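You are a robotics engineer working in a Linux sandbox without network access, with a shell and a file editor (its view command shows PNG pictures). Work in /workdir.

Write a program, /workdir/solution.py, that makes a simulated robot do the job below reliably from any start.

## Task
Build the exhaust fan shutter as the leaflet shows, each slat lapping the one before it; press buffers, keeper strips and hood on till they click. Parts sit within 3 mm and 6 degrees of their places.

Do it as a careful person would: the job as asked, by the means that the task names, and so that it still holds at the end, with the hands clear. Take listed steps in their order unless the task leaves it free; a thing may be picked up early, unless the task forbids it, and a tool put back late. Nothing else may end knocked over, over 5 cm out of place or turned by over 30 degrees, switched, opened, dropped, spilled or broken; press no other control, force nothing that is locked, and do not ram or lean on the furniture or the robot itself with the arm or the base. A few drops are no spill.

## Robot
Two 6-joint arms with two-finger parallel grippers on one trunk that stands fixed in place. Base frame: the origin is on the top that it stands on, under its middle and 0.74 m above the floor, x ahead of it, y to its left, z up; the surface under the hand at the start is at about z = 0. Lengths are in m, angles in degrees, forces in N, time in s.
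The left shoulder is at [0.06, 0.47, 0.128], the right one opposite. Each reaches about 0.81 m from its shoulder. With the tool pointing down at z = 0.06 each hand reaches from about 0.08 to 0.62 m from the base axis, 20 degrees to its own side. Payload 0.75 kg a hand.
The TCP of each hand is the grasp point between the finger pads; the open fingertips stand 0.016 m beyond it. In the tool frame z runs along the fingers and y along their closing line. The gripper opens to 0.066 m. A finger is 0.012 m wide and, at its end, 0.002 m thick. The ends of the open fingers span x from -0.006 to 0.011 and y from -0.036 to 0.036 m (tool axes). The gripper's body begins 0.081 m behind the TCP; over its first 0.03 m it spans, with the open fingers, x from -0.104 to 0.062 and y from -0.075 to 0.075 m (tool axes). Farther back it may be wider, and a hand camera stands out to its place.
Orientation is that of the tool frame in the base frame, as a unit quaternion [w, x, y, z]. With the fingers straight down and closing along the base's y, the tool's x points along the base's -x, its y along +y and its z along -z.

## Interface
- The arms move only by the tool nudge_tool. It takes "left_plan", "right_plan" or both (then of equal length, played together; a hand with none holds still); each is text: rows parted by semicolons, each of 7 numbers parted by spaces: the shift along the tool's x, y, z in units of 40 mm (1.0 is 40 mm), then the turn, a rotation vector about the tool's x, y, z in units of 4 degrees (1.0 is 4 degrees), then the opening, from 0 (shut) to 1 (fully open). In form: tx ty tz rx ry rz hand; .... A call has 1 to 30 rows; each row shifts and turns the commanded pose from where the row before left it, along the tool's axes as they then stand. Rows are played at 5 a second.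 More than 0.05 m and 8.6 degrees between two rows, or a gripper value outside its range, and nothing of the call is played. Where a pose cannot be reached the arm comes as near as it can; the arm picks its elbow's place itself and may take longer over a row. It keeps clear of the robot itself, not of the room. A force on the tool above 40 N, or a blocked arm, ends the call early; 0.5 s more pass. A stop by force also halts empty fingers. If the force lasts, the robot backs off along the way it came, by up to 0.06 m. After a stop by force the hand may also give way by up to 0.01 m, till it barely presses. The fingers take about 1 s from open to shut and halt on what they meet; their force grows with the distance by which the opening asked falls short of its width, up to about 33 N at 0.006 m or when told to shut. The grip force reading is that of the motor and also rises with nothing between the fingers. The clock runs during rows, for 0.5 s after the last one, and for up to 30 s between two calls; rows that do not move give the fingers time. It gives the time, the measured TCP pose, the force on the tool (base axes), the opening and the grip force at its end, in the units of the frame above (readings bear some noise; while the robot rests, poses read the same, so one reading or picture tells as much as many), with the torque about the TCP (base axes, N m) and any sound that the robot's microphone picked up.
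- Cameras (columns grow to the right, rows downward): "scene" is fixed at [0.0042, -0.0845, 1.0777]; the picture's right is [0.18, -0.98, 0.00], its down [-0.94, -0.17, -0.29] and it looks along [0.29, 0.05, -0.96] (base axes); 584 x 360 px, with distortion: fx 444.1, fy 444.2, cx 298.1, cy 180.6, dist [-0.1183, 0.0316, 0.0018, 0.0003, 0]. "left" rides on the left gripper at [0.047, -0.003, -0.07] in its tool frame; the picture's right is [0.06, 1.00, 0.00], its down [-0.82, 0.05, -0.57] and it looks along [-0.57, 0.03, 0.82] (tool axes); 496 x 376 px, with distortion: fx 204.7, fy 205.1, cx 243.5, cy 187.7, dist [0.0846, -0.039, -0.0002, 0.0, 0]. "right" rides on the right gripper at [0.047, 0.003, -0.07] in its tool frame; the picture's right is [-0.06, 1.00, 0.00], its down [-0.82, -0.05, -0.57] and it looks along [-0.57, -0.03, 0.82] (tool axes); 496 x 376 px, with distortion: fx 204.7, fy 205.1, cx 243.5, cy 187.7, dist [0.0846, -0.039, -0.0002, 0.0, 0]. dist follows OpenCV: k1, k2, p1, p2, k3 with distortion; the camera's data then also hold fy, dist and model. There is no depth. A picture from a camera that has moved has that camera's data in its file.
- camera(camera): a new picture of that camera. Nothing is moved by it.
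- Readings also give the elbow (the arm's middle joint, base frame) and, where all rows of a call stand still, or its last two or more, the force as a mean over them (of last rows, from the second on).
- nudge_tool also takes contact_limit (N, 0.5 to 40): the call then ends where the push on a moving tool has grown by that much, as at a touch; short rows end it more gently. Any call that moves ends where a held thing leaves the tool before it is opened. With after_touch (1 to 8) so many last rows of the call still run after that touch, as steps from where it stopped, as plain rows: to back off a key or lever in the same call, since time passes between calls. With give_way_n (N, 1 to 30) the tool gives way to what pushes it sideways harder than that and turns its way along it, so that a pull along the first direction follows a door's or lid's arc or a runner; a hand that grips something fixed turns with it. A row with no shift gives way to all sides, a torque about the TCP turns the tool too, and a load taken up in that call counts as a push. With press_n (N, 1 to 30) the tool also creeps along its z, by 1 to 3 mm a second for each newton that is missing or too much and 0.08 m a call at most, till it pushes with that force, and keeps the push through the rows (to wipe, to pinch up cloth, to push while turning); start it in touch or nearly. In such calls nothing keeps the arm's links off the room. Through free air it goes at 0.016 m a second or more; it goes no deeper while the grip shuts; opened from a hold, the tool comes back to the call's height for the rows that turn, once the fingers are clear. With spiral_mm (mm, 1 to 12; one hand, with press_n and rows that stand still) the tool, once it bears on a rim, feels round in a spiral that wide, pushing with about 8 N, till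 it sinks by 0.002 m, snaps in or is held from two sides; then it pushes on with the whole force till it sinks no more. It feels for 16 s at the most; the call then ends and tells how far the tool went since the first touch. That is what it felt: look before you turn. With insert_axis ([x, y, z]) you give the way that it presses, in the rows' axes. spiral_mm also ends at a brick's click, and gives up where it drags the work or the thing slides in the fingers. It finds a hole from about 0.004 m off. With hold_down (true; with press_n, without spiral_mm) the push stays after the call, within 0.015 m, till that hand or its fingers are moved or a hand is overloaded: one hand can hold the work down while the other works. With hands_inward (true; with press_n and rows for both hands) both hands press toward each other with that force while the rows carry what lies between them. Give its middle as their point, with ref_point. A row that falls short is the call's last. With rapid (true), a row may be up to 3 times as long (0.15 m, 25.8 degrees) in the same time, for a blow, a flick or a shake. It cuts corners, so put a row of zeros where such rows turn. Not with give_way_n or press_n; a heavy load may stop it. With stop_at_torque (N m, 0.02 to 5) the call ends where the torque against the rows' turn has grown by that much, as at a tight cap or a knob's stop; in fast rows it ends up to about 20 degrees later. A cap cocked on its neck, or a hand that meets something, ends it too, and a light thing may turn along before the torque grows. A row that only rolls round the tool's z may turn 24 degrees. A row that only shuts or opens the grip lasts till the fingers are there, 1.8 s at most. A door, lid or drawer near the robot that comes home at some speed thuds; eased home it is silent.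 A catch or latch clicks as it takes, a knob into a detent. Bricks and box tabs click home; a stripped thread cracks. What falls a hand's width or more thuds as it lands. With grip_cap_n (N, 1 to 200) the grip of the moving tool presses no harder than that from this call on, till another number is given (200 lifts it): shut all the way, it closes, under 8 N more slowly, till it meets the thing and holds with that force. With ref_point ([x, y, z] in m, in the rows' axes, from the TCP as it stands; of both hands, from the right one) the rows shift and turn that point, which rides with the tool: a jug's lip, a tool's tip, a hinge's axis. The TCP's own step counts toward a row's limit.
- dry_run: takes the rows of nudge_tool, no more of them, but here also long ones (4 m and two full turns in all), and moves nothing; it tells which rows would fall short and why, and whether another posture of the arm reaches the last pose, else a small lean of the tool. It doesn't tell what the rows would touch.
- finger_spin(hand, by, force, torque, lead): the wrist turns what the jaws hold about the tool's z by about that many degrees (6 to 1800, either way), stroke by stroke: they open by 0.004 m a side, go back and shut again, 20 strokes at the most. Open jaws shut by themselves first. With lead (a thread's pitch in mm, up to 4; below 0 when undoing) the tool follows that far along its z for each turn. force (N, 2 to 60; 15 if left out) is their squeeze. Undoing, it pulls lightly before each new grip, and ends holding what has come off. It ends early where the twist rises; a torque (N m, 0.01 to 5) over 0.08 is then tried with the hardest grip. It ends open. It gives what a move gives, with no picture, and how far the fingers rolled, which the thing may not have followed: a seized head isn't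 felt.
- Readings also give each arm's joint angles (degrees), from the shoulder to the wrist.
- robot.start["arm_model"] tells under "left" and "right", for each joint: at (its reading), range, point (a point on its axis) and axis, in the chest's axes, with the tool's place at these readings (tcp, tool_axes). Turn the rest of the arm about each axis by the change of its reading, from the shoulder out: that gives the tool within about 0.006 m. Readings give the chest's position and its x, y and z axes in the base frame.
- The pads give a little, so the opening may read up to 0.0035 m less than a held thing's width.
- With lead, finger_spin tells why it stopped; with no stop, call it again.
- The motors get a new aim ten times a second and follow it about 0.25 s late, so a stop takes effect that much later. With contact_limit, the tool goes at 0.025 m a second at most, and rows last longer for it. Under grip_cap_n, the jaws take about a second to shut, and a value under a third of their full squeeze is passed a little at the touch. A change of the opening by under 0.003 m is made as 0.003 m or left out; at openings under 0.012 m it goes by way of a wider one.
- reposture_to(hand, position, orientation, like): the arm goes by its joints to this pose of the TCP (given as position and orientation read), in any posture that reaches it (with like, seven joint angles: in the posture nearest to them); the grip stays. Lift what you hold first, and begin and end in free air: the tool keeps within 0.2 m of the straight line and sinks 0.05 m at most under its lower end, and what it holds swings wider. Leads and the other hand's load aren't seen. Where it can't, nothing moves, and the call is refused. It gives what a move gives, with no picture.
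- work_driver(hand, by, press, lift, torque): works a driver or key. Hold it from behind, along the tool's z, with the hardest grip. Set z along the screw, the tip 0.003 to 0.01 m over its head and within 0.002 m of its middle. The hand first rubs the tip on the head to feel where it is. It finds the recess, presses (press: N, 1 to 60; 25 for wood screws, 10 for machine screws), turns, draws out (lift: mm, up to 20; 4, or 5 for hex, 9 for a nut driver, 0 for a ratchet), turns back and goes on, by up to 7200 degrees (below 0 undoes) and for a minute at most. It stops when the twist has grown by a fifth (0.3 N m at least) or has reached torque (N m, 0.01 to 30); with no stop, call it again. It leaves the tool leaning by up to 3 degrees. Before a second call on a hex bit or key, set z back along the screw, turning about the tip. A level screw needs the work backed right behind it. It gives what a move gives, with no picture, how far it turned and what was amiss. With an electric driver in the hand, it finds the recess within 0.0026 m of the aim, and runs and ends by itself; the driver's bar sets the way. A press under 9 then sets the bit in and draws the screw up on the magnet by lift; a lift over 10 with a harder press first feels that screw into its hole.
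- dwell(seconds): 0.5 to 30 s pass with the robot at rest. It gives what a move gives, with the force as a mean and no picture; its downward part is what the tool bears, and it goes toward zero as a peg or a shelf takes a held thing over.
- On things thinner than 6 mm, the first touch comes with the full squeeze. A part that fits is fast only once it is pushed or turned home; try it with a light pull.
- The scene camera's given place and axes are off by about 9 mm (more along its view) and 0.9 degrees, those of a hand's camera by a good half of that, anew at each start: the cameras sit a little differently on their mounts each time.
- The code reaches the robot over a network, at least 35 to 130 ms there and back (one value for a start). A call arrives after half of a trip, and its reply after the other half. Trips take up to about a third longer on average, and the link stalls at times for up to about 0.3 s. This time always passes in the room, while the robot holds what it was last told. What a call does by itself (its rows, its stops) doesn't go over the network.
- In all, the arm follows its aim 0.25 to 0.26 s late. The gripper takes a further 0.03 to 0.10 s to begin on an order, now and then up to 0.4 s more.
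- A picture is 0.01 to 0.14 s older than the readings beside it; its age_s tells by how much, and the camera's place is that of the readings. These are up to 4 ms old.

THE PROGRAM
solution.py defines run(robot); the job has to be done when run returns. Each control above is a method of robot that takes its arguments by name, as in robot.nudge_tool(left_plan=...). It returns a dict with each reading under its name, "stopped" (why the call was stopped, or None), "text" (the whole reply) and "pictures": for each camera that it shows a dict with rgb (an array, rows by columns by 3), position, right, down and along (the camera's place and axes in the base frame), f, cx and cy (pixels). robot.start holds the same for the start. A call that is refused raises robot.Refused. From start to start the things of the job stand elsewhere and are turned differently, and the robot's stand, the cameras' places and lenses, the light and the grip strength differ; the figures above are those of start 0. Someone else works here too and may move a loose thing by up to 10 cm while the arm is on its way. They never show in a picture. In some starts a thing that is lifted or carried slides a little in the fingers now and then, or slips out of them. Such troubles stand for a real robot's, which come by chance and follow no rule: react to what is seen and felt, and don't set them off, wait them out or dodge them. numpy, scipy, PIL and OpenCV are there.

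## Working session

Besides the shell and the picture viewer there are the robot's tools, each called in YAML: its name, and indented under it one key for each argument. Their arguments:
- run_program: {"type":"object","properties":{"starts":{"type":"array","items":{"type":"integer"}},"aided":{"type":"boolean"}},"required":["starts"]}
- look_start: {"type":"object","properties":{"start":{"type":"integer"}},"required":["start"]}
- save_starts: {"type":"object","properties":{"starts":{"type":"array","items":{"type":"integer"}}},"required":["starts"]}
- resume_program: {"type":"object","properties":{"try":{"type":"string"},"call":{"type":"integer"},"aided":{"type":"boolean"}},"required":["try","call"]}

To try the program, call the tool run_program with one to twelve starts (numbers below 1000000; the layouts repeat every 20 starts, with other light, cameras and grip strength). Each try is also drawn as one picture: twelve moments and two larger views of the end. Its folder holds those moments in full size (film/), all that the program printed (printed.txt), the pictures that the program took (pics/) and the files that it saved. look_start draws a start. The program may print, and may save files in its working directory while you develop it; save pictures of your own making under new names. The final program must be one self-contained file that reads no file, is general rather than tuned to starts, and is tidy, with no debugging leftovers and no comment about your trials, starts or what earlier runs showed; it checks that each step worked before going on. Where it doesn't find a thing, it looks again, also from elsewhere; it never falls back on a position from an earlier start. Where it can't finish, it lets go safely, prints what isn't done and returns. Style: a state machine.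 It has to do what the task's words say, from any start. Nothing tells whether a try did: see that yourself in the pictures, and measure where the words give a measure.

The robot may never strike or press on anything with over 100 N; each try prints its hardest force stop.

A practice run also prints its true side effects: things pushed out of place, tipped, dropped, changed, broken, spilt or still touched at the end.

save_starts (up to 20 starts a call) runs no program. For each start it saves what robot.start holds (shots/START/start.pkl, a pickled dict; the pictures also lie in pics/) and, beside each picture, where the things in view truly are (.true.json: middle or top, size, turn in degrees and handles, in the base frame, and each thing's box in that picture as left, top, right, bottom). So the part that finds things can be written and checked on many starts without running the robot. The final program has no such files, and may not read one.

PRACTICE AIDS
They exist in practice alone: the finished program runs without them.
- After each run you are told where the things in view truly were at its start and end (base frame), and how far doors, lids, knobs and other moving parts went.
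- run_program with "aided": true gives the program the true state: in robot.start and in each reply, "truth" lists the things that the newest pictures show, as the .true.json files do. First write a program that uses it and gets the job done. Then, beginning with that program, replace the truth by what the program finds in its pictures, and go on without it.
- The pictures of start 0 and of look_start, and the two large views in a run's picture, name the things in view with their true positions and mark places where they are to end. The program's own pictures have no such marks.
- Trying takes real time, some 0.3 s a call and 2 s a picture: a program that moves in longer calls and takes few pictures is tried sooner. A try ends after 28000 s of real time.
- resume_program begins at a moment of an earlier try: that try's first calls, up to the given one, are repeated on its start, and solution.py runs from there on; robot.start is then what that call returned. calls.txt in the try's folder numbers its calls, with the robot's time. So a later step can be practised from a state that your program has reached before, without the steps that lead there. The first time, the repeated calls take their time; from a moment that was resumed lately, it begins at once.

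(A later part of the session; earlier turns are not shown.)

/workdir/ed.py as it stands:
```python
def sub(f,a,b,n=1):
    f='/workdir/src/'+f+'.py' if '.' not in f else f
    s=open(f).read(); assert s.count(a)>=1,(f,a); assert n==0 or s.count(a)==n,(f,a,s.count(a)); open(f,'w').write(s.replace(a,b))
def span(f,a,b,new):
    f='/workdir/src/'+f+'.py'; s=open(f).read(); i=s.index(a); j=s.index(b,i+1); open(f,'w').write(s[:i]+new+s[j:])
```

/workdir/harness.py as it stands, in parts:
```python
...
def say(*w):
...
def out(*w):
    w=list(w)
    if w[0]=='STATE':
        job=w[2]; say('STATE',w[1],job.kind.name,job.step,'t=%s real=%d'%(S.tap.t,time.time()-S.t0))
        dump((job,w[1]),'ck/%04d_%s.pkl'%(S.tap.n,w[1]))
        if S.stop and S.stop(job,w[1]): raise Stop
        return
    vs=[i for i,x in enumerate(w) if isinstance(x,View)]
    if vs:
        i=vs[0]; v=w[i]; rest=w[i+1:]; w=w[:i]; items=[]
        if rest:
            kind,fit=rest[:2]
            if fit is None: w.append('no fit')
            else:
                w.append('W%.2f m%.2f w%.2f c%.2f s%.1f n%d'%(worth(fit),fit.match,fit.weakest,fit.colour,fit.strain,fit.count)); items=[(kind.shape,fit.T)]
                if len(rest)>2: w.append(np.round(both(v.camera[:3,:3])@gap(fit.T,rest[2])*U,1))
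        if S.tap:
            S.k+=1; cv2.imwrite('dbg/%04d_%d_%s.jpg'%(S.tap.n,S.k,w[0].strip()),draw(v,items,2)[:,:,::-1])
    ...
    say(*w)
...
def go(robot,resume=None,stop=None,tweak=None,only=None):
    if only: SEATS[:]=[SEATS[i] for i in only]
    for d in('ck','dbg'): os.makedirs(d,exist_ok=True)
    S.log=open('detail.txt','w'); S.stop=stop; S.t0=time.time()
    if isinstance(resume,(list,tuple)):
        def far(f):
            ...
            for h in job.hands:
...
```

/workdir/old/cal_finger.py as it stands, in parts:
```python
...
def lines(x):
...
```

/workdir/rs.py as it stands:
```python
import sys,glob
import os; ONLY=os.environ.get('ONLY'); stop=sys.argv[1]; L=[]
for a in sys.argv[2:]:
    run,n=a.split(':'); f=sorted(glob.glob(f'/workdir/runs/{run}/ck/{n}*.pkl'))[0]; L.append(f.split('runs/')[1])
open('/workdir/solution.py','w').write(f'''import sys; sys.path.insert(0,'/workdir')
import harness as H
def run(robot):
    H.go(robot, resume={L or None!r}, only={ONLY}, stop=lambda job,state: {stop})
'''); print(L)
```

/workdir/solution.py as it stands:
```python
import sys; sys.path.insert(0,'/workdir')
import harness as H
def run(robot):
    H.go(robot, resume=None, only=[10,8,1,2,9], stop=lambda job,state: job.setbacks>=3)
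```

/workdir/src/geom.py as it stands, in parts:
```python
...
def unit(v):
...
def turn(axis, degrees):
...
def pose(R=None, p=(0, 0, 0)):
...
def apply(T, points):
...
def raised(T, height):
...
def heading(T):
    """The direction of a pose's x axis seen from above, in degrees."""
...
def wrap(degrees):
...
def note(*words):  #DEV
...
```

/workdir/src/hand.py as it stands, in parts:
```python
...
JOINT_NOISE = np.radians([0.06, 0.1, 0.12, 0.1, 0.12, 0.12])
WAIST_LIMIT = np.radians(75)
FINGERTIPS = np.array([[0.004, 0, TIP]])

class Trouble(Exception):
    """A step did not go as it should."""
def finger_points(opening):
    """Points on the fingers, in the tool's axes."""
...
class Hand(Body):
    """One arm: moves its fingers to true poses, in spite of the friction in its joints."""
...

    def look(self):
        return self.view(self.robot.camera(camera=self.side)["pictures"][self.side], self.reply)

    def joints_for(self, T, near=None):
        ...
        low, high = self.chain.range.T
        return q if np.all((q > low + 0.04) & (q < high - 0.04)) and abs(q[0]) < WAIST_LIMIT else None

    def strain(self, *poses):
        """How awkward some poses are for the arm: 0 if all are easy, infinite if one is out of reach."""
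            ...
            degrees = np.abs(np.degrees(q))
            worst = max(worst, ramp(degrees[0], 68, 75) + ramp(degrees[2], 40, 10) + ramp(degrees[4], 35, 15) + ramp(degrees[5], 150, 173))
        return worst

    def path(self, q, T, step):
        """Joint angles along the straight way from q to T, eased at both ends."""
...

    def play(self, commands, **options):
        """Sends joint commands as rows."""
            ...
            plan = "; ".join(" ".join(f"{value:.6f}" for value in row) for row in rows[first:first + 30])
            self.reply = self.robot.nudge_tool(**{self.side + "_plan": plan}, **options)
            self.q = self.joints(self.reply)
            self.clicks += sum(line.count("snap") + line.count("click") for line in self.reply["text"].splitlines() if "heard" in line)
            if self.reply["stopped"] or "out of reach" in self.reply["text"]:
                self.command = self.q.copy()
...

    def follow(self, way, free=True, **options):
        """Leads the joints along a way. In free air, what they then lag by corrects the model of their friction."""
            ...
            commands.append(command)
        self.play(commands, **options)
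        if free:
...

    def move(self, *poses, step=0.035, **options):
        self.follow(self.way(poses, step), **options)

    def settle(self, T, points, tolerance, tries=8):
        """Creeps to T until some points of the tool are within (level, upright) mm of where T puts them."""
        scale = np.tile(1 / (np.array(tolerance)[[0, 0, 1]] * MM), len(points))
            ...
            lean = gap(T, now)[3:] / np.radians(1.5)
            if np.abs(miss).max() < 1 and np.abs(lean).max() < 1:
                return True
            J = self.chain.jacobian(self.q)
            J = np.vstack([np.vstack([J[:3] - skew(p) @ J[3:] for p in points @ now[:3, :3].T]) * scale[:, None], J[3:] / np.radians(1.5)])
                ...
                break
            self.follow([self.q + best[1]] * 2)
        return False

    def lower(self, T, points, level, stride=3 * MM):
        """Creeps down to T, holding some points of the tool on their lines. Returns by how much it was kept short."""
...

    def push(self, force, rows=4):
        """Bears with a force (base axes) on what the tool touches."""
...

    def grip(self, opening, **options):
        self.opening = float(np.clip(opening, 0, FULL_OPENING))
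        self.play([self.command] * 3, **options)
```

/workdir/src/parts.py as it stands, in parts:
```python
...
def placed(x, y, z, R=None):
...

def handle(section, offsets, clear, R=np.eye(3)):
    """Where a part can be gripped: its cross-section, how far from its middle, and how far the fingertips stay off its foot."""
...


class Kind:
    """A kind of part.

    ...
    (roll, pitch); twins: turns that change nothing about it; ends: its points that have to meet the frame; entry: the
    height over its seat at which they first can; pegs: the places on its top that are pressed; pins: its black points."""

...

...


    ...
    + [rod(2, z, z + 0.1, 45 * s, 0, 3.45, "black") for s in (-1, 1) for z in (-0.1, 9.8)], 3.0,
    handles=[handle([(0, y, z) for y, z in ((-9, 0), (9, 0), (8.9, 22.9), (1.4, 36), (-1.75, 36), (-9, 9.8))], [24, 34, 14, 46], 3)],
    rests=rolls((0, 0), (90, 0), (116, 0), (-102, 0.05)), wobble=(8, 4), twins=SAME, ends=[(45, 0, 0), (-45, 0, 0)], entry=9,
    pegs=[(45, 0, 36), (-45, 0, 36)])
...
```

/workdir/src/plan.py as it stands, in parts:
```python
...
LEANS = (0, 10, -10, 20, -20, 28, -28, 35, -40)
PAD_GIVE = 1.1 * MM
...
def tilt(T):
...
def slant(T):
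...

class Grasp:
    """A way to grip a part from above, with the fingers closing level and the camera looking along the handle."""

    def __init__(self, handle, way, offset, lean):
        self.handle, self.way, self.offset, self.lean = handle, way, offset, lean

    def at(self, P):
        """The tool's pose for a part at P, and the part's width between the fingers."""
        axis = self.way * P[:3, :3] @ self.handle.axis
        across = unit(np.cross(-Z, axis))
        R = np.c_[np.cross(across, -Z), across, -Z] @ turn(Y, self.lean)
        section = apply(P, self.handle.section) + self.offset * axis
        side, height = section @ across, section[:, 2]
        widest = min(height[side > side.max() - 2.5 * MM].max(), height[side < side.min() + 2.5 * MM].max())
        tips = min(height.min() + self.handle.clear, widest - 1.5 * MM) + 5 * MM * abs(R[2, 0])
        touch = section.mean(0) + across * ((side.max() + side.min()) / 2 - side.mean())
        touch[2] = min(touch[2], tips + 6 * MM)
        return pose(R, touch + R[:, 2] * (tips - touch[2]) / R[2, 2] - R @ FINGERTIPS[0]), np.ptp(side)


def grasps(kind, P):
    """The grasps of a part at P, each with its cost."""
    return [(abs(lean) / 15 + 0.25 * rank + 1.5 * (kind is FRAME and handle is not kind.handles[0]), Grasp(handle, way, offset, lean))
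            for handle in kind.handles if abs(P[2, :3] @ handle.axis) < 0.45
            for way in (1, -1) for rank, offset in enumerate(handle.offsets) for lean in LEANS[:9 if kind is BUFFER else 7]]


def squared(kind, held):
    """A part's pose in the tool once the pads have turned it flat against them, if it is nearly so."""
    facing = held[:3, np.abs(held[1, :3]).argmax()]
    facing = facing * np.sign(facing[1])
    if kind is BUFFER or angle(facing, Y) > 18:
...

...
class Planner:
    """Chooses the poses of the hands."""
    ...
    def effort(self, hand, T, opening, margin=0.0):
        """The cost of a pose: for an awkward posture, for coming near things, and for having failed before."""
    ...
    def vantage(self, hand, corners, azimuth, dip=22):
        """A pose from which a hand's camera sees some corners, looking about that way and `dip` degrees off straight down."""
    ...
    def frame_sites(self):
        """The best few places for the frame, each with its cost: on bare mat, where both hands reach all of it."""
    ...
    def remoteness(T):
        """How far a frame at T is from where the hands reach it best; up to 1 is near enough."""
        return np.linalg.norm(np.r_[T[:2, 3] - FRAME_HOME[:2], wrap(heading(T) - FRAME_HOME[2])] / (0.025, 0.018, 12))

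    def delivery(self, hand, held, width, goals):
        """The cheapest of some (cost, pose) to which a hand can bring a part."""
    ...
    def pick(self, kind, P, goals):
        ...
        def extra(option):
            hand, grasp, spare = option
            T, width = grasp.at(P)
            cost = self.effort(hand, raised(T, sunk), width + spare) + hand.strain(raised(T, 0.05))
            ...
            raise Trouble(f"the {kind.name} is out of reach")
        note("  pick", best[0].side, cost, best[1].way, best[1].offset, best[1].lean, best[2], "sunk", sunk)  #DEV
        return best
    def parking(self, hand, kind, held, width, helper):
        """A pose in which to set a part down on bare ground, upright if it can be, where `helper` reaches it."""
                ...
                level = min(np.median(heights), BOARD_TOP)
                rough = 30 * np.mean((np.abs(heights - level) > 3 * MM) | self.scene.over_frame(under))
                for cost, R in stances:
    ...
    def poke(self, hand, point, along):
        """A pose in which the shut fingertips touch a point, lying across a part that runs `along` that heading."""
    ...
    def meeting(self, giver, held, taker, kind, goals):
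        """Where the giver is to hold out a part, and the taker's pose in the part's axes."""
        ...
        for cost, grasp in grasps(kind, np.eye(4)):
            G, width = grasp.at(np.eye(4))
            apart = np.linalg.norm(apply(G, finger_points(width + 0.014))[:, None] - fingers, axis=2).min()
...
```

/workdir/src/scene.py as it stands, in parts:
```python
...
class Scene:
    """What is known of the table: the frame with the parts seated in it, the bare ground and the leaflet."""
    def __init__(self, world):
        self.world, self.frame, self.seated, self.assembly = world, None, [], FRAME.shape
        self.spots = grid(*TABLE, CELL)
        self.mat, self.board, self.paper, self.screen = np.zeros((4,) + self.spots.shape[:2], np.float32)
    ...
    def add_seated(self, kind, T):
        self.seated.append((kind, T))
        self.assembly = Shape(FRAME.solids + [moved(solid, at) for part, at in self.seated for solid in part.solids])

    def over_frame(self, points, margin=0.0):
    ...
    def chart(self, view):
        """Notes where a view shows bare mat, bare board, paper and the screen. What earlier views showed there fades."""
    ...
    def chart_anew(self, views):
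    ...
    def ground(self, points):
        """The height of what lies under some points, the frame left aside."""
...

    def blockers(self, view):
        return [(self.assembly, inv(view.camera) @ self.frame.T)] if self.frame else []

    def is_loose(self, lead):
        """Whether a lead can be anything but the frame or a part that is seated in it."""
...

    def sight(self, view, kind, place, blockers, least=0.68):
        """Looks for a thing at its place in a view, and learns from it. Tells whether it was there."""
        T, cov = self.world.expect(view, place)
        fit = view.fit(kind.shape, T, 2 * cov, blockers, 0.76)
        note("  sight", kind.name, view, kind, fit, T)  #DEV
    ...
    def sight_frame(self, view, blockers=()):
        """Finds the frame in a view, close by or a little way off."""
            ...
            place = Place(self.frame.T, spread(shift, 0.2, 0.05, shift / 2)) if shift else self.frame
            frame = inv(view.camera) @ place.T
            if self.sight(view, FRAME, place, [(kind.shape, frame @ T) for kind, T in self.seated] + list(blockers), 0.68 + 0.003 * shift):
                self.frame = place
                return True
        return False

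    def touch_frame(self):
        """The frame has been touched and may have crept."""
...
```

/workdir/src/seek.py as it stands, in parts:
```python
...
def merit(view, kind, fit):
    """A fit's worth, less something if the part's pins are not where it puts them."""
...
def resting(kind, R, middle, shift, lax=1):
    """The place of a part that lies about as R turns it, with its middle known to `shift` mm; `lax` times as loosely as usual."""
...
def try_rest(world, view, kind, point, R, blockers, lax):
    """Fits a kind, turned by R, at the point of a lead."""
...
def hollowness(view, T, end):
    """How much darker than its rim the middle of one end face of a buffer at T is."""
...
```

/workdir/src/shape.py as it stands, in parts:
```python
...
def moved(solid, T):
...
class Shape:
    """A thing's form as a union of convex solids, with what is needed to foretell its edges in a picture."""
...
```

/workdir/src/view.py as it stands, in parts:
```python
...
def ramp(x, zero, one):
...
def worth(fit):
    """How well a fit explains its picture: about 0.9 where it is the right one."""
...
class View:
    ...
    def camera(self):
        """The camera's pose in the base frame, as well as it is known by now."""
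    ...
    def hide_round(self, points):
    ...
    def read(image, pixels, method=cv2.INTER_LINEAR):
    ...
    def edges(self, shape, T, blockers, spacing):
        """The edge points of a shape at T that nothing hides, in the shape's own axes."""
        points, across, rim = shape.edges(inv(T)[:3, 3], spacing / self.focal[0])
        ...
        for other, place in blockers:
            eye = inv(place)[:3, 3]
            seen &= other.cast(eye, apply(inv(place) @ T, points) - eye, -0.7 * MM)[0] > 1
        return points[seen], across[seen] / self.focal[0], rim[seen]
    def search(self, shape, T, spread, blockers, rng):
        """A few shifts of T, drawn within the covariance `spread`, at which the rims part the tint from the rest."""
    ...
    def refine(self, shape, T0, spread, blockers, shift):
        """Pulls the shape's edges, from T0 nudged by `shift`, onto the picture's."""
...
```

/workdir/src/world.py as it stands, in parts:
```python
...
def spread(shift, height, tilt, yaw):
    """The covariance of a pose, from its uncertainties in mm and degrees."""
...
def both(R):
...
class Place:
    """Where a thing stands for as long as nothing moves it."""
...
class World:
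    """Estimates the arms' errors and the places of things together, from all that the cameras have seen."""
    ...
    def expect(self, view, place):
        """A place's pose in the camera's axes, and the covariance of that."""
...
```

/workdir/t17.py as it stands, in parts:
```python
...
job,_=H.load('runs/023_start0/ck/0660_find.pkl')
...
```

```bash
cd /workdir && cp -r src old/src_024 && cat > e1.py <<'E'
from ed import *
# ---- view: riders
sub('view','''        """The edge points of a shape at T that nothing hides, in the shape's own axes."""''',
'''        """The edge points of a shape at T that no blocker hides, in its own axes. A blocker with no place rides on the shape."""''')
sub('view','''            eye = inv(place)[:3, 3]
''','''            place = T if place is None else place
            eye = inv(place)[:3, 3]
''')
# ---- parts
span('parts','def handle(','class Kind','''def handle(section, offsets, clear, R=np.eye(3), bite=1.5):
    """Where a part can be gripped: its cross-section, how far from its middle, how far the fingertips stay off its foot,
    and how far past its widest place they go at the least."""
    return SimpleNamespace(section=np.array(section) @ R.T * MM, axis=R[:, 0], offsets=np.array(offsets) * MM, clear=clear * MM,
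                           bite=bite * MM)


''')
sub('parts','''height over its seat at which they first can; pegs: the places on its top that are pressed; pins: its black points."""''',
'''height over its seat at which they first can; play: how far off they may then be; pegs: the places on its top that are
    pressed; pins: its black points."""''')
sub('parts',"[24, 34, 14, 46], 3)]","[24, 34, 14, 46], 3, bite=3.5)]")
sub('parts',"rolls((0, 0), (90, 0), (116, 0), (-102, 0.05))","rolls((0, 0), (98, 0), (118, 0), (-100, 0.05))")
# ---- hand
sub('hand',"WAIST_LIMIT = np.radians(75)\n","WAIST_LIMIT = 76.3\nTOUCH = 9.0\n")
sub('hand',"abs(q[0]) < WAIST_LIMIT","abs(np.degrees(q[0])) < WAIST_LIMIT")
sub('hand',"""            worst = max(worst, ramp(degrees[0], 68, 75) + ramp(degrees[2], 40, 10) + ramp(degrees[4], 35, 15) + ramp(degrees[5], 150, 173))
""","""            waist = ramp(degrees[0], 68, 75) + 6 * ramp(degrees[0], 74, WAIST_LIMIT)
            worst = max(worst, waist + ramp(degrees[2], 40, 10) + ramp(degrees[4], 35, 15) + ramp(degrees[5], 150, 173))
""")
sub('hand','''    def look(self):
        return self.view(self.robot.camera(camera=self.side)["pictures"][self.side], self.reply)
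''','''    def call(self, control, **arguments):
        """Uses one of the robot's controls, and counts the clicks that are heard meanwhile."""
        try:
            reply = getattr(self.robot, control)(**arguments)
        except self.robot.Refused as refusal:
            raise Trouble(f"{control} was refused: {refusal}") from refusal
        self.clicks += sum(line.count("snap") + line.count("click") for line in reply["text"].splitlines() if "heard" in line)
        return reply

    def look(self):
        return self.view(self.call("camera", camera=self.side)["pictures"][self.side], self.reply)
''')
sub('hand','''self.reply = self.robot.nudge_tool(**{self.side + "_plan": plan}, **options)''','''self.reply = self.call("nudge_tool", **{self.side + "_plan": plan}, **options)''')
sub('hand','''            self.clicks += sum(line.count("snap") + line.count("click") for line in self.reply["text"].splitlines() if "heard" in line)
''','')
sub('hand','''    def settle(self, T, points''','''    def back_off(self, distance):
        """Draws the fingers back along themselves, or as nearly so as the arm reaches."""
        ways = [distance * unit(way + swerve * self.mirror) for swerve in (0, 0.3 * X, 0.3 * Y) for way in (-self.T[:3, 2], Z)]
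        self.move(min((pose(p=way) @ self.T for way in ways), key=lambda T: self.strain(T) == np.inf), step=distance / 4)

    def settle(self, T, points''')
sub('hand','''        """Creeps to T until some points of the tool are within (level, upright) mm of where T puts them."""''',
'''        """Creeps to T until some points of the tool are within (level, upright) mm of where T puts them, or rest on something."""''')
sub('hand','''            if np.abs(miss).max() < 1 and np.abs(lean).max() < 1:
                return True
''','''            if max(np.abs(miss).max(), np.abs(lean).max()) < 1 or self.force[2] > TOUCH and miss[2::3].mean() < 1:
                break
''')
sub('hand','''            self.follow([self.q + best[1]] * 2)
        return False
''','''            self.follow([self.q + best[1]] * 2, free=self.force[2] < TOUCH)
''')
span('hand','    def lower(','    def push(','''    def lower(self, T, points, level, stride=3 * MM, up=Z):
        """Creeps down to T, holding some points of the tool on their lines. Returns by how much it was kept short."""
        free, stalls, lead = self.force[2], 0, 0
        short = (apply(self.T, points) - apply(T, points)).mean(0) @ up
        for _ in range(int(short / stride) + 6):
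            if short < 0.7 * MM:
                break
            self.settle(pose(p=max(0, short - stride) * up) @ T, points, (level, 0.6), 1)
            before, short = short, (apply(self.T, points) - apply(T, points)).mean(0) @ up
            stalls = stalls + 1 if before - short < 0.3 * min(before, stride) else 0
            lead = lead + self.sent - self.command if stalls else 0
            note("      lower", short * 1e3, gap(self.T, T) * np.repeat([1e3, 57.3], 3), "F", self.force)  #DEV
            if self.force[2] - free > (TOUCH, 5, 2, -np.inf)[stalls]:
                break
        self.command = self.command + lead
        return short

''')
sub('hand','''    def grip(self, opening, **options):
        self.opening = float(np.clip(opening, 0, FULL_OPENING))
        self.play([self.command] * 3, **options)''','''    def relax(self):
        self.push(np.zeros(3), 2)

    def grip(self, opening):
        self.opening = float(np.clip(opening, 0, FULL_OPENING))
        self.play([self.command] * 3)''')
sub('hand','def play(self, commands, **options):','def play(self, commands):')
sub('hand',': plan}, **options)',': plan})')
sub('hand','def follow(self, way, free=True, **options):','def follow(self, way, free=True):')
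sub('hand','self.play(commands, **options)','self.play(commands)')
sub('hand','''    def move(self, *poses, step=0.035, **options):
        self.follow(self.way(poses, step), **options)''','''    def move(self, T, step, free=True):
        self.follow(self.path(self.q, T, step), free)''')
# ---- scene
sub('scene','''        self.world, self.frame, self.seated, self.assembly = world, None, [], FRAME.shape
''','''        self.world, self.frame, self.frame_misses = world, None, 0
        self.seated, self.riders, self.assembly = [], [], FRAME.shape
''')
sub('scene','''        self.assembly = Shape(FRAME.solids + [moved(solid, at) for part, at in self.seated for solid in part.solids])
''','''        solids = [moved(solid, at) for part, at in self.seated for solid in part.solids]
        self.riders, self.assembly = [(Shape(solids), None)], Shape(FRAME.solids + solids)

    @property
    def frame_lost(self):
        return self.frame_misses > 1
''')
span('scene','    def blockers(','    def is_loose(','''    def blockers(self, view, kind):
        """What may hide a thing of this kind in a view."""
        return self.riders if kind is FRAME else [(self.assembly, inv(view.camera) @ self.frame.T)]

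''')
sub('scene','def sight(self, view, kind, place, blockers, least=0.68):','def sight(self, view, kind, place, least=0.68, blockers=()):')
sub('scene','fit = view.fit(kind.shape, T, 2 * cov, blockers, 0.76)','fit = view.fit(kind.shape, T, 2 * cov, self.blockers(view, kind) + list(blockers), 0.76)')
sub('scene','''            frame = inv(view.camera) @ place.T
            if self.sight(view, FRAME, place, [(kind.shape, frame @ T) for kind, T in self.seated] + list(blockers), 0.68 + 0.003 * shift):
                self.frame = place
                return True
        return False''','''            if self.sight(view, FRAME, place, 0.68 + 0.003 * shift, blockers):
                self.frame, self.frame_misses = place, 0
                return True
        self.frame_misses += 1
        return False''')
# ---- plan
span('plan','class Grasp:','def squared(','''class Grasp:
    """A way to grip a part from above, with the camera looking along the handle."""

    def __init__(self, handle, way, offset, lean, roll):
        self.handle, self.way, self.offset, self.lean, self.roll = handle, way, offset, lean, roll

    def at(self, P):
        """The tool's pose for a part at P, the part's width between the fingers, and the way up from there."""
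        axis = self.way * P[:3, :3] @ self.handle.axis
        across = unit(np.cross(-Z, axis))
        upright = np.c_[np.cross(across, -Z), across, -Z] @ turn(X, self.roll)
        across, up, R = upright[:, 1], -upright[:, 2], upright @ turn(Y, self.lean)
        section = apply(P, self.handle.section) + self.offset * axis
        side, height = section @ across, section @ up
        widest = min(height[side > side.max() - 2.5 * MM].max(), height[side < side.min() + 2.5 * MM].max())
        tips = min(height.min() + self.handle.clear, widest - self.handle.bite) + 5 * MM * abs(R[:, 0] @ up)
        pinch = min(height.mean(), tips + 6 * MM)
        touch = section.mean(0) + across * ((side.max() + side.min()) / 2 - side.mean()) + up * (pinch - height.mean())
        return pose(R, touch + R[:, 2] * (tips - pinch) / (R[:, 2] @ up) - R @ FINGERTIPS[0]), np.ptp(side), up


def grasps(kind, P):
    """The grasps of a part at P, each with its cost."""
    leans, rolls = LEANS[:9 if kind is BUFFER else 7], (0, 12, -12) if kind in (SLAT, KEEPER, HOOD) and tilt(P) > 9 else (0,)
    return [(abs(lean) / 15 + abs(roll) / 24 + 0.25 * rank + 1.5 * (kind is FRAME and handle is not kind.handles[0]),
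             Grasp(handle, way, offset, lean, roll))
            for handle in kind.handles if abs(P[2, :3] @ handle.axis) < 0.45
            for way, (rank, offset), lean, roll in itertools.product((1, -1), enumerate(handle.offsets), leans, rolls)]


''')
sub('plan','T, width = grasp.at(P)','T, width, _ = grasp.at(P)')
sub('plan','G, width = grasp.at(np.eye(4))','G, width, _ = grasp.at(np.eye(4))')
sub('plan','best[1].lean, best[2]','best[1].lean, best[1].roll, best[2]')
sub('plan','/ (0.025, 0.018, 12))','/ (0.016, 0.018, 12))')
sub('plan','| self.scene.over_frame(under))','| self.scene.over_frame(under, 0.1 * self.scene.frame_lost))')
E
python e1.py && cat > src/job.py <<'E'
from src.plan import *

REST = np.array([0.24, 0.34, 0.17])
SURVEY = np.array([(0.19, 0.1, 0.25), (0.33, 0.1, 0.25), (0.42, 0.29, 0.25), (0.28, 0.29, 0.25), (0.15, 0.29, 0.25)])
# The ways in which a part may have slid between the pads.
SLIDES = [placed(x, 0, z, turn(Y, pitch)) for x in (0, -5, 5) for z in (0, 4, 8, 12) for pitch in (0, -4, 4, -8, 8)]
PRESS_LIMIT = 35
MOST_POKES = 3
MOST_SETBACKS = 10
MOST_SET_DOWNS = 6


class Job:
    """The state machine. Each state does one step, checks it, and returns the next state."""

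    def __init__(self, robot):
        self.hands = [Hand(robot, side) for side in ("left", "right")]
        self.world = World(self.hands)
        self.scene = Scene(self.world)
        self.plan = Planner(self.scene, self.hands)
        self.hand = self.hands[1]  # the hand at work; the other one rests
        self.kind = FRAME  # what is being handled
        self.part, self.held, self.target = None, None, None  # its place, its pose in the tool, its seat in the frame
        self.released = False  # whether it has been let go on its seat
        self.views, self.visited, self.hint = [], [], None
        self.surveys = self.misses = self.setbacks = self.set_downs = self.pokes = self.old_clicks = 0

    def run(self, state="begin"):
        while state != "done":
            note("STATE", state, self)  #DEV
            try:
                state = getattr(self, state)()
            except (Trouble, ValueError) as trouble:
                print(f"{self.kind.name}, {state}: {trouble}")
                note("TRACE", trouble)  #DEV
                self.setbacks += 1
                state = "done" if state == "give_up" else "recover" if self.setbacks <= MOST_SETBACKS else "give_up"

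    @property
    def seat(self):
        return SEATS[len(self.scene.seated)]

    @property
    def new_clicks(self):
        return sum(hand.clicks for hand in self.hands) - self.old_clicks

    # ---- moving and looking

    def other(self, hand):
        return self.hands[1 - self.hands.index(hand)]

    def travel(self, hand, T):
        load = apply(self.held, self.kind.corners) if hand is self.hand and self.held is not None else np.zeros((0, 3))
        try:
            hand.follow(self.plan.route(hand, T, load))
        except Trouble:
            self.plan.failed.append(T)
            raise

    def rest(self, hand):
        self.travel(hand, pose(DOWN, REST * hand.mirror))

    def use(self, hand):
        if self.hand is not hand:
            self.rest(self.hand)
        self.hand = hand

    def look_at(self, hand, corners, azimuth, dip=22):
        self.use(hand)
        hand.opening = FULL_OPENING
        self.travel(hand, self.plan.vantage(hand, corners, azimuth, dip))
        view = hand.look()
        self.scene.chart(view)
        return view

    def goals(self):
        """The poses, each with a cost, to which the thing in hand is to go."""
        if self.kind is FRAME:
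            return self.plan.frame_sites()
        return [(0, self.scene.frame.T @ self.seat.release @ twin) for twin in self.kind.twins]

    def remember(self, P):
        """Notes that the part is likely to be found at about P."""
        point = apply(P, self.kind.middle)
        self.hint = SimpleNamespace(kind=self.kind, score=1, point=np.r_[point[:2], 0.012], yaw=heading(P))

    # ---- finding

    def begin(self):
        self.rest(self.other(self.hand))
        return "survey"

    def survey(self):
        self.views, self.visited = [], []
        swing = turn(Z, (0, 50, -50)[self.surveys % 3])
        self.surveys += 1
        for hand in (self.hand, self.other(self.hand)):
            self.use(hand)
            hand.opening = FULL_OPENING
            for point in SURVEY:
                T = pose(swing @ DOWN, point * hand.mirror)
                if self.plan.effort(hand, T, FULL_OPENING) < 3:
                    self.travel(hand, T)
                    self.views.append(hand.look())
        self.scene.chart_anew(self.views)
        return "find"

    def leads(self):
        found = [lead for view in self.views for lead in leads(view, self.kind) if self.scene.is_loose(lead)]
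        spent = [lead.point for lead in self.visited if lead.kind is self.kind]
        kept = []
        for lead in sorted(found, key=lambda lead: -lead.score):
            if all(np.linalg.norm(lead.point[:2] - point[:2]) > 0.022 for point in spent + [other.point for other in kept]):
                kept.append(lead)
        note("  leads", [(round(float(lead.score), 2), lead.point[:2].round(3).tolist()) for lead in kept[:5]])  #DEV
        return kept[:3]

    def find(self):
        if self.scene.frame_lost:
            self.kind, self.hint, self.scene.frame, self.scene.frame_misses = FRAME, None, None, 0
            return "survey"
        for lead in [self.hint] * bool(self.hint) + self.leads():
            self.part = self.examine(lead)
            self.visited.append(lead)
            self.hint = None
            if self.part:
                for view in self.views:
                    view.hide_round(apply(inv(view.camera) @ self.part.T, self.kind.outline(3 * MM)))
                self.misses = 0
                return "calibrate" if self.kind is FRAME else self.judge(inv(self.scene.frame.T) @ self.part.T) or "pick"
        self.views, self.misses = [], self.misses + 1
        raise Trouble("not found")

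    def examine(self, lead):
        """Looks at a lead from two or three sides. Returns the place of the part, if it is one."""
        kind, sights, lax = lead.kind, [], 1 + min(self.misses, 2)
        hand = min(self.hands, key=lambda hand: np.linalg.norm(lead.point - hand.shoulder))
        along = wrap(2 * lead.yaw) / 2
        for azimuth in (along - 90 * np.sign(along + 0.1), along, along + 50, along - 50):
            outline = apply(pose(turn(Z, lead.yaw), lead.point), (kind.outline(0.012) - kind.middle) * (1, 1, 0.7))
            view = self.look_at(hand, outline, azimuth)
            near = [other for other in leads(view, kind, lead.point) if self.scene.is_loose(other)]
            if near:
                seen = min(near, key=lambda other: np.linalg.norm(other.point - lead.point) - 0.1 * other.score)
                if not sights or np.linalg.norm(seen.point - lead.point) > 0.025:
                    sights, yaw = [], seen.yaw
                lead = seen
            elif self.scene.over_frame(lead.point, 0.03) and kind is not FRAME:
                yaw = lead.yaw
            else:
                return None
            blockers = self.scene.blockers(view, kind)
            fits = [try_rest(self.world, view, kind, lead.point, turn(Z, yaw) @ R, blockers, lax) for R, _ in kind.rests]
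            sights.append((view, fits, np.array([merit(view, kind, fit) for fit in fits])))
            scores = np.mean([sight[2] for sight in sights], 0) - [odd for _, odd in kind.rests]
            best = scores.argmax()
            note("  examine", kind.name, lead.score, yaw, (sights[-1][2] * 100).round(), view, kind, fits[best])  #DEV
            if len(sights) > 1 and (scores[best] > 0.8 or scores[best] < 0.55) or len(sights) > 2:
                break
        if scores[best] < 0.62:
            return None
        sights.sort(key=lambda sight: -sight[2][best])
        T, R = sights[0][0].camera @ sights[0][1][best].T, turn(Z, yaw) @ kind.rests[best][0]
        flat = np.linalg.svd((T[:3, :3] @ R.T)[:2, :2])
        place = resting(kind, block_diag(flat[0] @ flat[2], 1) @ R, apply(T, kind.middle), 5, lax)
        self.world.add(sights[0][0], place, sights[0][1][best])
        for view, _, _ in sights[1:]:
            self.scene.sight(view, kind, place, 0.74)
        return self.find_hole(hand, place) if kind is BUFFER else place

    def find_hole(self, hand, place):
        """Tells a buffer's hollow end from its closed one. Returns its place with z toward the closed end."""
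        hollow = {}
        for end in (1, -1):
            outward = end * place.T[:3, 2]
            if outward[2] > -0.7:
                azimuth = np.degrees(np.arctan2(-outward[1], -outward[0])) if outward[2] < 0.7 else heading(hand.T) + 180
                view = self.look_at(hand, apply(place.T, 2 * BUFFER.corners - BUFFER.middle), azimuth, 50 if outward[2] < 0.7 else 15)
                self.scene.sight(view, BUFFER, place)
                hollow[end] = hollowness(view, self.world.expect(view, place)[0], end)
        note("  hollow", hollow, view)  #DEV
        if hollow[1] > hollow.get(-1, 0.25):
            return resting(BUFFER, place.T[:3, :3] @ turn(X, 180), apply(place.T, BUFFER.middle), 1)
        return place

    def calibrate(self):
        """Both hands look at the frame from several sides, which tells each arm's errors."""
        self.scene.frame, views = self.part, []
        for hand in (self.hand, self.other(self.hand)):
            for azimuth in (-50, 50) if self.set_downs or self.scene.seated else (0, -80, 80, -150):
                views.append(self.look_at(hand, apply(self.scene.frame.T, FRAME.corners * (0.8, 0.8, 1)), azimuth * hand.mirror[1]))
                if not self.scene.sight_frame(views[-1]):
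                    self.remember(self.scene.frame.T)
                    self.scene.frame = None
                    raise Trouble("the frame is not where it was")
        self.scene.chart_anew(self.views + views)
        self.part = self.scene.frame
        if self.plan.remoteness(self.part.T) > (3 if self.scene.seated else 1) and self.set_downs < 3:
            if self.plan.remoteness(self.part.T) > self.plan.remoteness(self.plan.frame_sites()[0][1]) + 0.7:
                return "pick"
        self.kind, self.set_downs = self.seat.kind, 0
        return "check" if self.released else "find"

    def next_part(self):
        self.old_clicks += self.new_clicks
        self.setbacks = self.set_downs = self.pokes = 0
        self.released, self.hint, self.plan.failed = False, None, []
        if len(self.scene.seated) == len(SEATS):
            self.rest(self.hand)
            return "done"
        self.kind = self.seat.kind
        return "find"

    # ---- handling

    def close_on(self, hand, width):
        hand.grip(0)
        note("  grip", hand.width * 1e3, width * 1e3)  #DEV
        if not width - 7 * MM < hand.width < width + 3 * MM:
            raise Trouble("the fingers did not close on it as they should")

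    def see_held(self, view, guesses, doubt):
        """Finds from a view how the part sits in the fingers."""
        hand, kind = self.hand, self.kind
        if hand.width < 4 * MM:
            raise Trouble("it has left the fingers")
        into, riders = inv(hand.mount), self.scene.riders if kind is FRAME else []
        cov = both(into[:3, :3]) @ doubt @ both(into[:3, :3].T)
        fit = max((view.fit(kind.shape, into @ guess, cov, riders, 0.72) for guess in guesses), key=worth)
        note("  held", view, kind, fit, into @ guesses[0])  #DEV
        if worth(fit) < 0.85:
            slid = max((view.refine(kind.shape, into @ slide @ guesses[0], cov, riders, np.zeros(6)) for slide in SLIDES), key=worth)
            slid = slid and view.fit(kind.shape, slid.T, cov, riders)
            if worth(slid) < 0.7:
                slid = max(slid, view.fit(kind.shape, into @ guesses[0], 9 * cov, riders, 0.72), key=worth)
            if worth(slid) > worth(fit) + 0.06:
                fit = slid
                note("  slid", view, kind, fit, into @ guesses[0])  #DEV
        if worth(fit) < 0.6:
            raise Trouble("it does not sit in the fingers as it should")
        self.held = hand.mount @ fit.T

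    def pick(self):
        kind, part = self.kind, self.part
        self.remember(part.T)
        hand, grasp, spare = self.plan.pick(kind, part.T, self.goals())
        self.use(hand)
        hand.opening = FULL_OPENING
        T, width, up = grasp.at(part.T)
        above = pose(p=up * (np.ptp(kind.corners @ part.T[:3, :3].T @ up) + 2 * MM))
        self.travel(hand, raised(above @ T, 0.02))
        if not self.scene.sight(hand.look(), kind, part, 0.6):
            raise Trouble("it is not where it was")
        T, width, up = grasp.at(part.T)
        self.plan.failed.append(T)
        hand.opening = min(width + spare, FULL_OPENING)
        hand.move(above @ T, step=0.012)
        hand.settle(above @ T, FINGERTIPS, (1, 2), 3)
        short = hand.lower(T, FINGERTIPS, 1, 4 * MM, up)
        if short > (8 if kind is FRAME else 3) * MM:
            raise Trouble("something is in the fingers' way")
        if short > 0.7 * MM:
            hand.relax()
        lying = inv(hand.T) @ part.T
        lying[1, 3] = (inv(T) @ part.T)[1, 3]
        self.close_on(hand, width)
        self.held, self.pokes = squared(kind, lying), 0
        hand.move(raised(hand.T, 0.055), step=0.012)
        self.see_held(hand.look(), [self.held, lying], spread(1.5, 2, 3, 2) if kind is not FRAME else spread(3, 6, 3, 2))
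        self.plan.failed.pop()
        return "route"

    def route(self):
        cost, goal = self.plan.delivery(self.hand, self.held, self.hand.width, self.goals())
        detour = self.plan.detour(self.kind, self.held)
        note("  route", cost, detour)  #DEV
        if self.kind is FRAME:
            self.target = goal if cost < detour else None
            return "set_down"
        if cost > detour:
            return "hand_over" if self.kind is not BUFFER and slant(self.held) > 60 else "set_down"
        self.target = inv(self.scene.frame.T) @ goal
        return "insert"

    def let_go(self, spare):
        hand = self.hand
        self.remember(hand.T @ self.held)
        hand.relax()
        self.held = None
        hand.grip(hand.width + PAD_GIVE + spare)
        hand.back_off(0.03)

    def park(self):
        """Sets the thing in hand down: the frame at its site, a part on bare ground."""
        hand, kind = self.hand, self.kind
        if kind is FRAME:
            T = (self.part.T if self.target is None else self.target) @ inv(squared(kind, self.held))
            self.scene.frame = None
        else:
            helper = hand if slant(self.held) > 40 or self.setbacks else self.other(hand)
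            T = self.plan.parking(hand, kind, self.held, hand.width, helper)
        self.travel(hand, raised(T, 0.03))
        hand.move(raised(T, 0.012), step=0.008)
        hand.lower(raised(T, -5 * MM), FINGERTIPS, 2, 2.5 * MM)
        hand.move(raised(hand.T, 0.6 * MM), step=0.008, free=False)
        self.let_go(0.008)

    def set_down(self):
        self.set_downs += 1
        self.park()
        return "find" if self.set_downs <= MOST_SET_DOWNS else "give_up"

    def hand_over(self):
        giver, taker, kind = self.hand, self.other(self.hand), self.kind
        P, G = self.plan.meeting(giver, self.held, taker, kind, self.goals())
        self.travel(giver, P @ inv(self.held))
        self.plan.failed.append(giver.T)
        self.see_held(giver.look(), [self.held], spread(1, 1, 1.5, 1.5))
        part = Place(giver.T @ self.held, spread(3, 3, 1.5, 1.5))
        width = np.ptp(kind.handles[0].section[:, 1])
        taker.opening = FULL_OPENING
        self.travel(taker, part.T @ G @ pose(p=-0.09 * Z))
        taker.move(part.T @ G @ pose(p=-0.05 * Z), step=0.015)
        view = taker.look()
        reach = giver.width / 2 / MM + 16
        fingers = Shape([box(-16, 18, -reach, reach, -60, 17, "")])
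        if not self.scene.sight(view, kind, part, 0.55, [(fingers, inv(view.camera) @ giver.T)]):
            raise Trouble("the other hand does not see it")
        taker.opening = width + 0.016
        taker.move(part.T @ G, step=0.008)
        taker.settle(part.T @ G, FINGERTIPS, (1, 1), 4)
        held = inv(taker.T) @ part.T
        self.close_on(taker, width)
        self.hand, self.held = taker, held
        self.withdraw(giver)
        self.see_held(taker.look(), [self.held], spread(2, 2, 3, 3))
        return "route"

    def withdraw(self, hand):
        hand.grip(hand.width + 0.014)
        hand.back_off(0.07)
        self.rest(hand)

    # ---- building

    def see_both(self, doubt):
        """One picture tells how the part sits in the fingers and where the frame is. Returns how far its ends are off the seat."""
        view = self.hand.look()
        self.see_held(view, [self.held], doubt)
        if not self.scene.sight_frame(view, [(self.kind.shape, inv(self.hand.mount) @ self.held)]):
            raise Trouble("the frame is not where it was")
        off = apply(inv(self.scene.frame.T) @ self.hand.T @ self.held, self.kind.ends) - apply(self.target, self.kind.ends)
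        note("  off", (off * 1e3).round(1).tolist())  #DEV
        return off

    def over_seat(self, height, shift=(0, 0)):
        return self.scene.frame.T @ pose(p=np.r_[shift, height]) @ self.target @ inv(self.held)

    def insert(self):
        hand, kind, hover = self.hand, self.kind, self.kind.entry + 2.5 * MM
        steady, loose = spread(1, 1, 1, 1), spread(1.5, 1.5, 3, 1.5)
        aside = 0.03 * (kind in (SCREEN, KEEPER, HOOD)) * self.target[:2, 1]
        aside *= -np.sign(aside @ self.target[:2, 3])
        self.travel(hand, min((self.over_seat(kind.entry + 0.03, side * aside) for side in (1, -1, 0)), key=hand.strain))
        self.see_both(loose)
        hand.move(self.over_seat(kind.entry + 0.02), step=0.015)
        for shift in np.array([(0, 0), (0, 0), (0.7, 0.7), (-0.7, -0.7), (0.7, -0.7), (-0.7, 0.7)]) * MM:
            hand.move(self.over_seat(hover + 0.5 * MM, shift), step=0.008)
            for _ in range(3):
                hand.settle(self.over_seat(hover, shift), apply(self.held, kind.ends), (kind.play / 2, 1), 6)
                off = self.see_both(steady)[:, :2] - shift
                if hand.force[2] > TOUCH - 2:
                    hover += 3 * MM
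                elif np.abs(off).max() < 0.7 * kind.play * MM:
                    break
            for height in (kind.entry - 7 * MM, 0) if kind is SCREEN else (0,):
                stride = (3 if kind is SCREEN and not height else 2) * MM
                hand.lower(self.over_seat(height, shift), apply(self.held, kind.ends), kind.play / 2, stride)
                self.scene.touch_frame()
                if self.see_both(loose)[:, 2].max() > (kind.entry - 2.5 * MM if len(kind.pegs) else height + 3.5 * MM):
                    break
            else:
                return "release"
            hand.move(raised(hand.T, kind.entry + 2 * MM - height), step=0.004)
        raise Trouble("it does not go in")

    def press(self, limit):
        """Bears down harder and harder, until a click is heard."""
        hand, force = self.hand, 12
        for _ in range(7):
            hand.push(-force * Z, 6)
            note("      press", force, hand.force, hand.T[:3, 3] * 1e3)  #DEV
            if self.new_clicks or np.linalg.norm(hand.force) > limit - 2.5:
                break
            force += min(8, limit - np.linalg.norm(hand.force))
        hand.relax()

    def release(self):
        self.released = True
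        if len(self.kind.pegs):
            self.press(PRESS_LIMIT)
        self.let_go(3.5 * MM)
        return "check"

    def check(self):
        """Looks at the part on its seat."""
        kind, T = self.kind, self.seat.T @ inv(self.seat.release) @ self.target
        self.scene.touch_frame()
        for azimuth in (0, 90):
            outline = apply(self.scene.frame.T @ T, kind.outline(0.015))
            view = self.look_at(self.hand, outline, heading(self.hand.T) + 180 + azimuth)
            if self.scene.sight_frame(view, [(kind.shape, inv(view.camera) @ self.scene.frame.T @ T)]):
                frame = self.world.expect(view, self.scene.frame)[0]
                axes = both(view.camera[:3, :3].T)
                fit = view.fit(kind.shape, frame @ T, axes @ spread(1.5, 1.5, 1, 1) @ axes.T, [(self.scene.assembly, frame)])
                note("  seated", view, kind, fit, frame @ T)  #DEV
                state = self.judge(T if self.new_clicks and len(kind.pegs) else inv(frame) @ fit.T if worth(fit) > 0.6 else None)
                if state:
                    return state
        self.released = self.scene.frame_lost
        raise Trouble("it is not on its seat")

    def judge(self, found):
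        """The next state for a part that is found at a pose in the frame's axes. None if it is not on its seat."""
        if found is None:
            return None
        kind = self.kind
        T = min((self.seat.T @ twin for twin in kind.twins), key=lambda T: np.linalg.norm(gap(found, T)[3:]))
        off = apply(found, kind.ends) - apply(T, kind.ends)
        note("  check", (off * 1e3).round(1).tolist(), tilt(inv(T) @ found), self.new_clicks)  #DEV
        if np.abs(off[:, :2]).max() > 3 * MM or tilt(inv(T) @ found) > 15:
            return None
        if off[:, 2].max() > (kind.entry - 1.5 * MM if len(kind.pegs) else 4.5 * MM):
            return None
        if len(kind.pegs) and not self.new_clicks:
            self.part, self.target = Place(self.scene.frame.T @ found, spread(1, 1, 1, 1)), T
            return "press_home" if self.pokes < MOST_POKES else None
        self.scene.add_seated(kind, T)
        return "next_part"

    def press_home(self):
        """Presses the part with the shut fingertips: in its middle or over one of its pegs, in turn."""
        hand, kind = self.hand, self.kind
        spots = apply(self.part.T, np.vstack([kind.pegs.mean(0), kind.pegs]))
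        self.released, self.pokes = True, self.pokes + 1
        T = self.plan.poke(hand, spots[(self.pokes - 1) % len(spots)], heading(self.part.T))
        hand.opening = 0
        self.travel(hand, raised(T, 0.012))
        hand.settle(raised(T, 5 * MM), FINGERTIPS, (0.7, 2), 4)
        hand.lower(raised(T, -2 * MM), FINGERTIPS, 0.7)
        self.press(PRESS_LIMIT + self.pokes)
        hand.back_off(0.015)
        return "check"

    # ---- setbacks

    def recover(self):
        """Backs the hands out of whatever went wrong, and chooses where to go on."""
        hand, other = self.hand, self.other(self.hand)
        hand.relax()
        if np.linalg.norm(other.T[:3, 3] - REST * other.mirror) > 0.03:
            self.withdraw(other)
        if self.held is not None and (hand.width < 4 * MM or self.released or self.new_clicks):
            self.remember(hand.T @ self.held)
            self.held = None
        if self.held is None and 4 * MM < hand.width > hand.opening + 2 * MM:
            hand.grip(hand.width + 0.005)
        hand.back_off(max(0.01, 0.09 - hand.T[2, 3]))
        if self.held is not None:
            self.target = None if self.kind is FRAME else self.target
            return "route" if self.setbacks % 2 and not self.scene.frame_lost else "set_down"
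        if self.kind is not FRAME and (self.released or self.new_clicks) and not self.scene.frame_lost:
            return "check"
        return "find" if self.views or self.hint else "survey"

    def give_up(self):
        print("Not done: " + ", ".join(seat.kind.name for seat in SEATS[len(self.scene.seated):]))
        if self.held is not None:
            self.park()
        self.withdraw(self.hand)
        return "done"


def run(robot):
    Job(robot).run()
E
python - <<'E'
from ed import *
sub('harness.py',"job.kind.name,job.step,","job.kind.name,len(job.scene.seated),")
sub('harness.py',"    vs=[i for","    if w[0]=='TRACE':\n        if not isinstance(w[1],Trouble): print(traceback.format_exc(limit=-3)); say(traceback.format_exc())\n        return\n    vs=[i for")
sub('harness.py',"    if only: SEATS[:]=[SEATS[i] for i in only]\n","""    if only:
        SEATS[:]=[SEATS[i] for i in only]; old=Scene.is_loose
        Scene.is_loose=lambda s,l: old(s,l) and not(l.kind is HOOD and l.point[1]>0.2)
""")
E
cat t17.py; sed -n '/def route/,/def frame_sites/p' src/plan.py | head -3
```

```text
import harness as H,glob,time
from src.job import *
job,_=H.load('runs/023_start0/ck/0660_find.pkl')
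job.step=10; job.kind=HOOD
sc=job.scene; sc.mat[:]=1; sc.board[:]=0; sc.screen[:]=0; sc.leaflet_foot[:]=9
for c,yaw,roll in [((0.472,-0.314,0.016),-78,105),((0.535,-0.197,0.017),178,112),((0.488,-0.247,0.018),170,109),((0.456,-0.256,0.011),90,116),((0.495,-0.249,0.011),-35,-82),((0.495,-0.249,0.011),-35,82),((0.573,-0.192,0.011),3,82),((0.475,-0.175,0.027),-90,0),((0.475,-0.175,0.027),90,0)]:
    R=turn(Z,yaw)@turn(X,roll); P=pose(R,np.array(c)-R@HOOD.middle); P[2,3]-=apply(P,HOOD.shape.corners)[:,2].min()-0.002
    print('---',c,yaw,roll); t=time.time()
    try:
        hand,g,sp=job.plan.pick(HOOD,P,job.goals()); T,w=g.at(P); held=squared(HOOD,inv(T)@P); print('w',w,'slant',slant(held),time.time()-t)
        cost,_=job.plan.delivery(hand,held,w,job.goals()); print('deliver',cost)
        if cost>8:
            t=time.time(); Pm,G=job.plan.meeting(hand,held,job.other(hand),HOOD,job.goals()); print('time',time.time()-t,'giver',(Pm@inv(held))[:3,2],'taker',(Pm@G)[:3,2],'hood x',Pm[:3,0],'tips',apply(inv(held),FINGERTIPS)*1e3,apply(G,FINGERTIPS)*1e3)
    except Trouble as e: print(e)
    def route(self, hand, T, load):
        """The joint angles of a way to T that stays high and clear of the tall things, with some points of a load."""
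        points = np.vstack([BODY_POINTS, finger_points(FULL_OPENING), load])
```

```bash
cd /workdir && python - <<'E'
from ed import *
sub('job','''            self.part = self.examine(lead)
            self.visited.append(lead)
            self.hint = None
''','''            self.visited.append(lead)
            self.hint = None
            self.part = self.examine(lead)
''')
sub('job','''    def new_clicks(self):
        return sum(hand.clicks for hand in self.hands) - self.old_clicks
''','''    def clicked(self):
        return len(self.kind.pegs) > 0 and any(hand.clicks for hand in self.hands)
''')
sub('job','        self.old_clicks += self.new_clicks\n','        for hand in self.hands:\n            hand.clicks = 0\n')
sub('job',' = self.pokes = self.old_clicks = 0',' = self.pokes = 0')
sub('job','self.new_clicks and len(kind.pegs)','self.clicked')
sub('job','self.new_clicks','self.clicked',0)
sub('job','if self.kind is not FRAME and (self.released or self.clicked) and','if self.kind is not FRAME and (self.released or self.clicked) and')
sub('job','''        if self.held is not None:
            self.park()
        self.withdraw(self.hand)
''','''        self.recover()
        if self.held is not None:
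            self.park()
        self.rest(self.hand)
''')
s=open('t17.py').read().replace('job.step=10; job.kind=HOOD','job.kind=HOOD; job.scene.seated.append(job.scene.seated[-1]); job.scene.seated+=job.scene.seated[:10-len(job.scene.seated)]; job.scene.frame_misses=0').replace('T,w=g.at(P)','T,w,_=g.at(P); print("tips z",apply(T,finger_points(w+sp)[:12])[:2,2]*1e3)')
open('t17.py','w').write(s)
E
python t17.py 2>&1 | grep -v meeting | cut -c1-200
```

```text
--- (0.472, -0.314, 0.016) -78 105
   pick right 9.23 -1 0.046 0 0 0.013 sunk 0
tips z [1.04 1.04]
w 0.03746504781547266 slant 90.17076105801945 1.2452235221862793
deliver inf
time 0.2511286735534668 giver [-0.    0.71 -0.71] taker [ 0.   -0.71 -0.71] hood x [-1.  0. -0.] tips [[-46.    -7.63  18.23]] [[34.  0.  3.]]
--- (0.535, -0.197, 0.017) 178 112
   pick right 9.23 1 0.046 0 0 0.013 sunk 0
tips z [1.42 1.42]
w 0.03727452733592984 slant 112.0 0.8578262329101562
deliver inf
time 0.2797565460205078 giver [ 0.    0.83 -0.56] taker [ 0.   -0.83 -0.56] hood x [-1.  0.  0.] tips [[46.   -8.83 20.03]] [[-34.   0.   3.]]
--- (0.488, -0.247, 0.018) 170 109
   pick right 9.23 1 0.046 0 0 0.013 sunk 0
tips z [1.48 1.48]
w 0.03742457752792988 slant 109.0 1.2873713970184326
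deliver inf
time 0.26367855072021484 giver [ 0.    0.81 -0.58] taker [ 0.   -0.81 -0.58] hood x [-1.  0.  0.] tips [[46.   -8.   19.45]] [[-34.   0.   3.]]
--- (0.456, -0.256, 0.011) 90 116
   pick right 9.23 1 0.046 0 0 0.013 sunk 0
tips z [1.33 1.33]
w 0.036915645593376456 slant 116.00000000000001 1.226534128189087
deliver inf
time 0.44994044303894043 giver [ 0.    0.85 -0.53] taker [ 0.   -0.85 -0.53] hood x [-1.  0.  0.] tips [[46.   -9.84 20.94]] [[-34.   0.   3.]]
--- (0.495, -0.249, 0.011) -35 -82
   pick right 9.23 1 0.046 0 0 0.013 sunk 0
tips z [5. 5.]
w 0.03709705072468123 slant 89.97403130675985 1.1909496784210205
deliver inf
time 0.2569403648376465 giver [ 0.    0.71 -0.71] taker [-0.   -0.71 -0.71] hood x [ 1. -0. -0.] tips [[46.    8.29 16.72]] [[-46.   0.   3.]]
--- (0.495, -0.249, 0.011) -35 82
   pick right 9.23 1 0.046 0 0 0.013 sunk 0
tips z [5. 5.]
w 0.037145761310017233 slant 89.97403130675985 1.2520160675048828
deliver inf
time 0.23781442642211914 giver [ 0.    0.71 -0.71] taker [-0.   -0.71 -0.71] hood x [-1.  0.  0.] tips [[46.   -8.29 16.75]] [[-46.   0.   3.]]
--- (0.573, -0.192, 0.011) 3 82
   pick right 9.23 -1 0.046 0 0 0.013 sunk 0
tips z [5. 5.]
w 0.03714576131001726 slant 89.97403130675985 0.7298095226287842
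deliver inf
time 0.2556569576263428 giver [-0.    0.71 -0.71] taker [ 0.   -0.71 -0.71] hood x [-1.  0. -0.] tips [[-46.    -8.29  16.75]] [[34.  0.  3.]]
--- (0.475, -0.175, 0.027) -90 0
   pick right 0 1 0.024 0 0 0.013 sunk 0
tips z [5.1 5.1]
w 0.018000000000000016 slant 0.0 0.00964212417602539
deliver 0.0
--- (0.475, -0.175, 0.027) 90 0
   pick right 0 1 0.024 0 0 0.013 sunk 0
tips z [5.1 5.1]
w 0.018000000000000016 slant 0.0 0.00884699821472168
deliver 0.0
```

```bash
cd /workdir && ONLY='[10,1,2]' python rs.py 'job.setbacks>=4' && cat > lg.py <<'E'
import sys,re,glob
# lg.py RUN START FROM TO [exclude regex]
f=glob.glob(f'/workdir/runs/{sys.argv[1]}_start{sys.argv[2]}/detail.txt')[0]; a,b=int(sys.argv[3]),int(sys.argv[4]); ex=re.compile(sys.argv[5] if len(sys.argv)>5 else 'vantage|lower')
for l in open(f):
    m=re.match(r'(\d+) ',l)
    if (not m or a<=int(m[1])<=b) and not ex.search(l): print(re.sub(r' +',' ',l.rstrip())[:190])
E
free -m
```

```text
[]
               total        used        free      shared  buff/cache   available
Mem:            3984         364        3553          13         294        3619
Swap:              0           0           0
```

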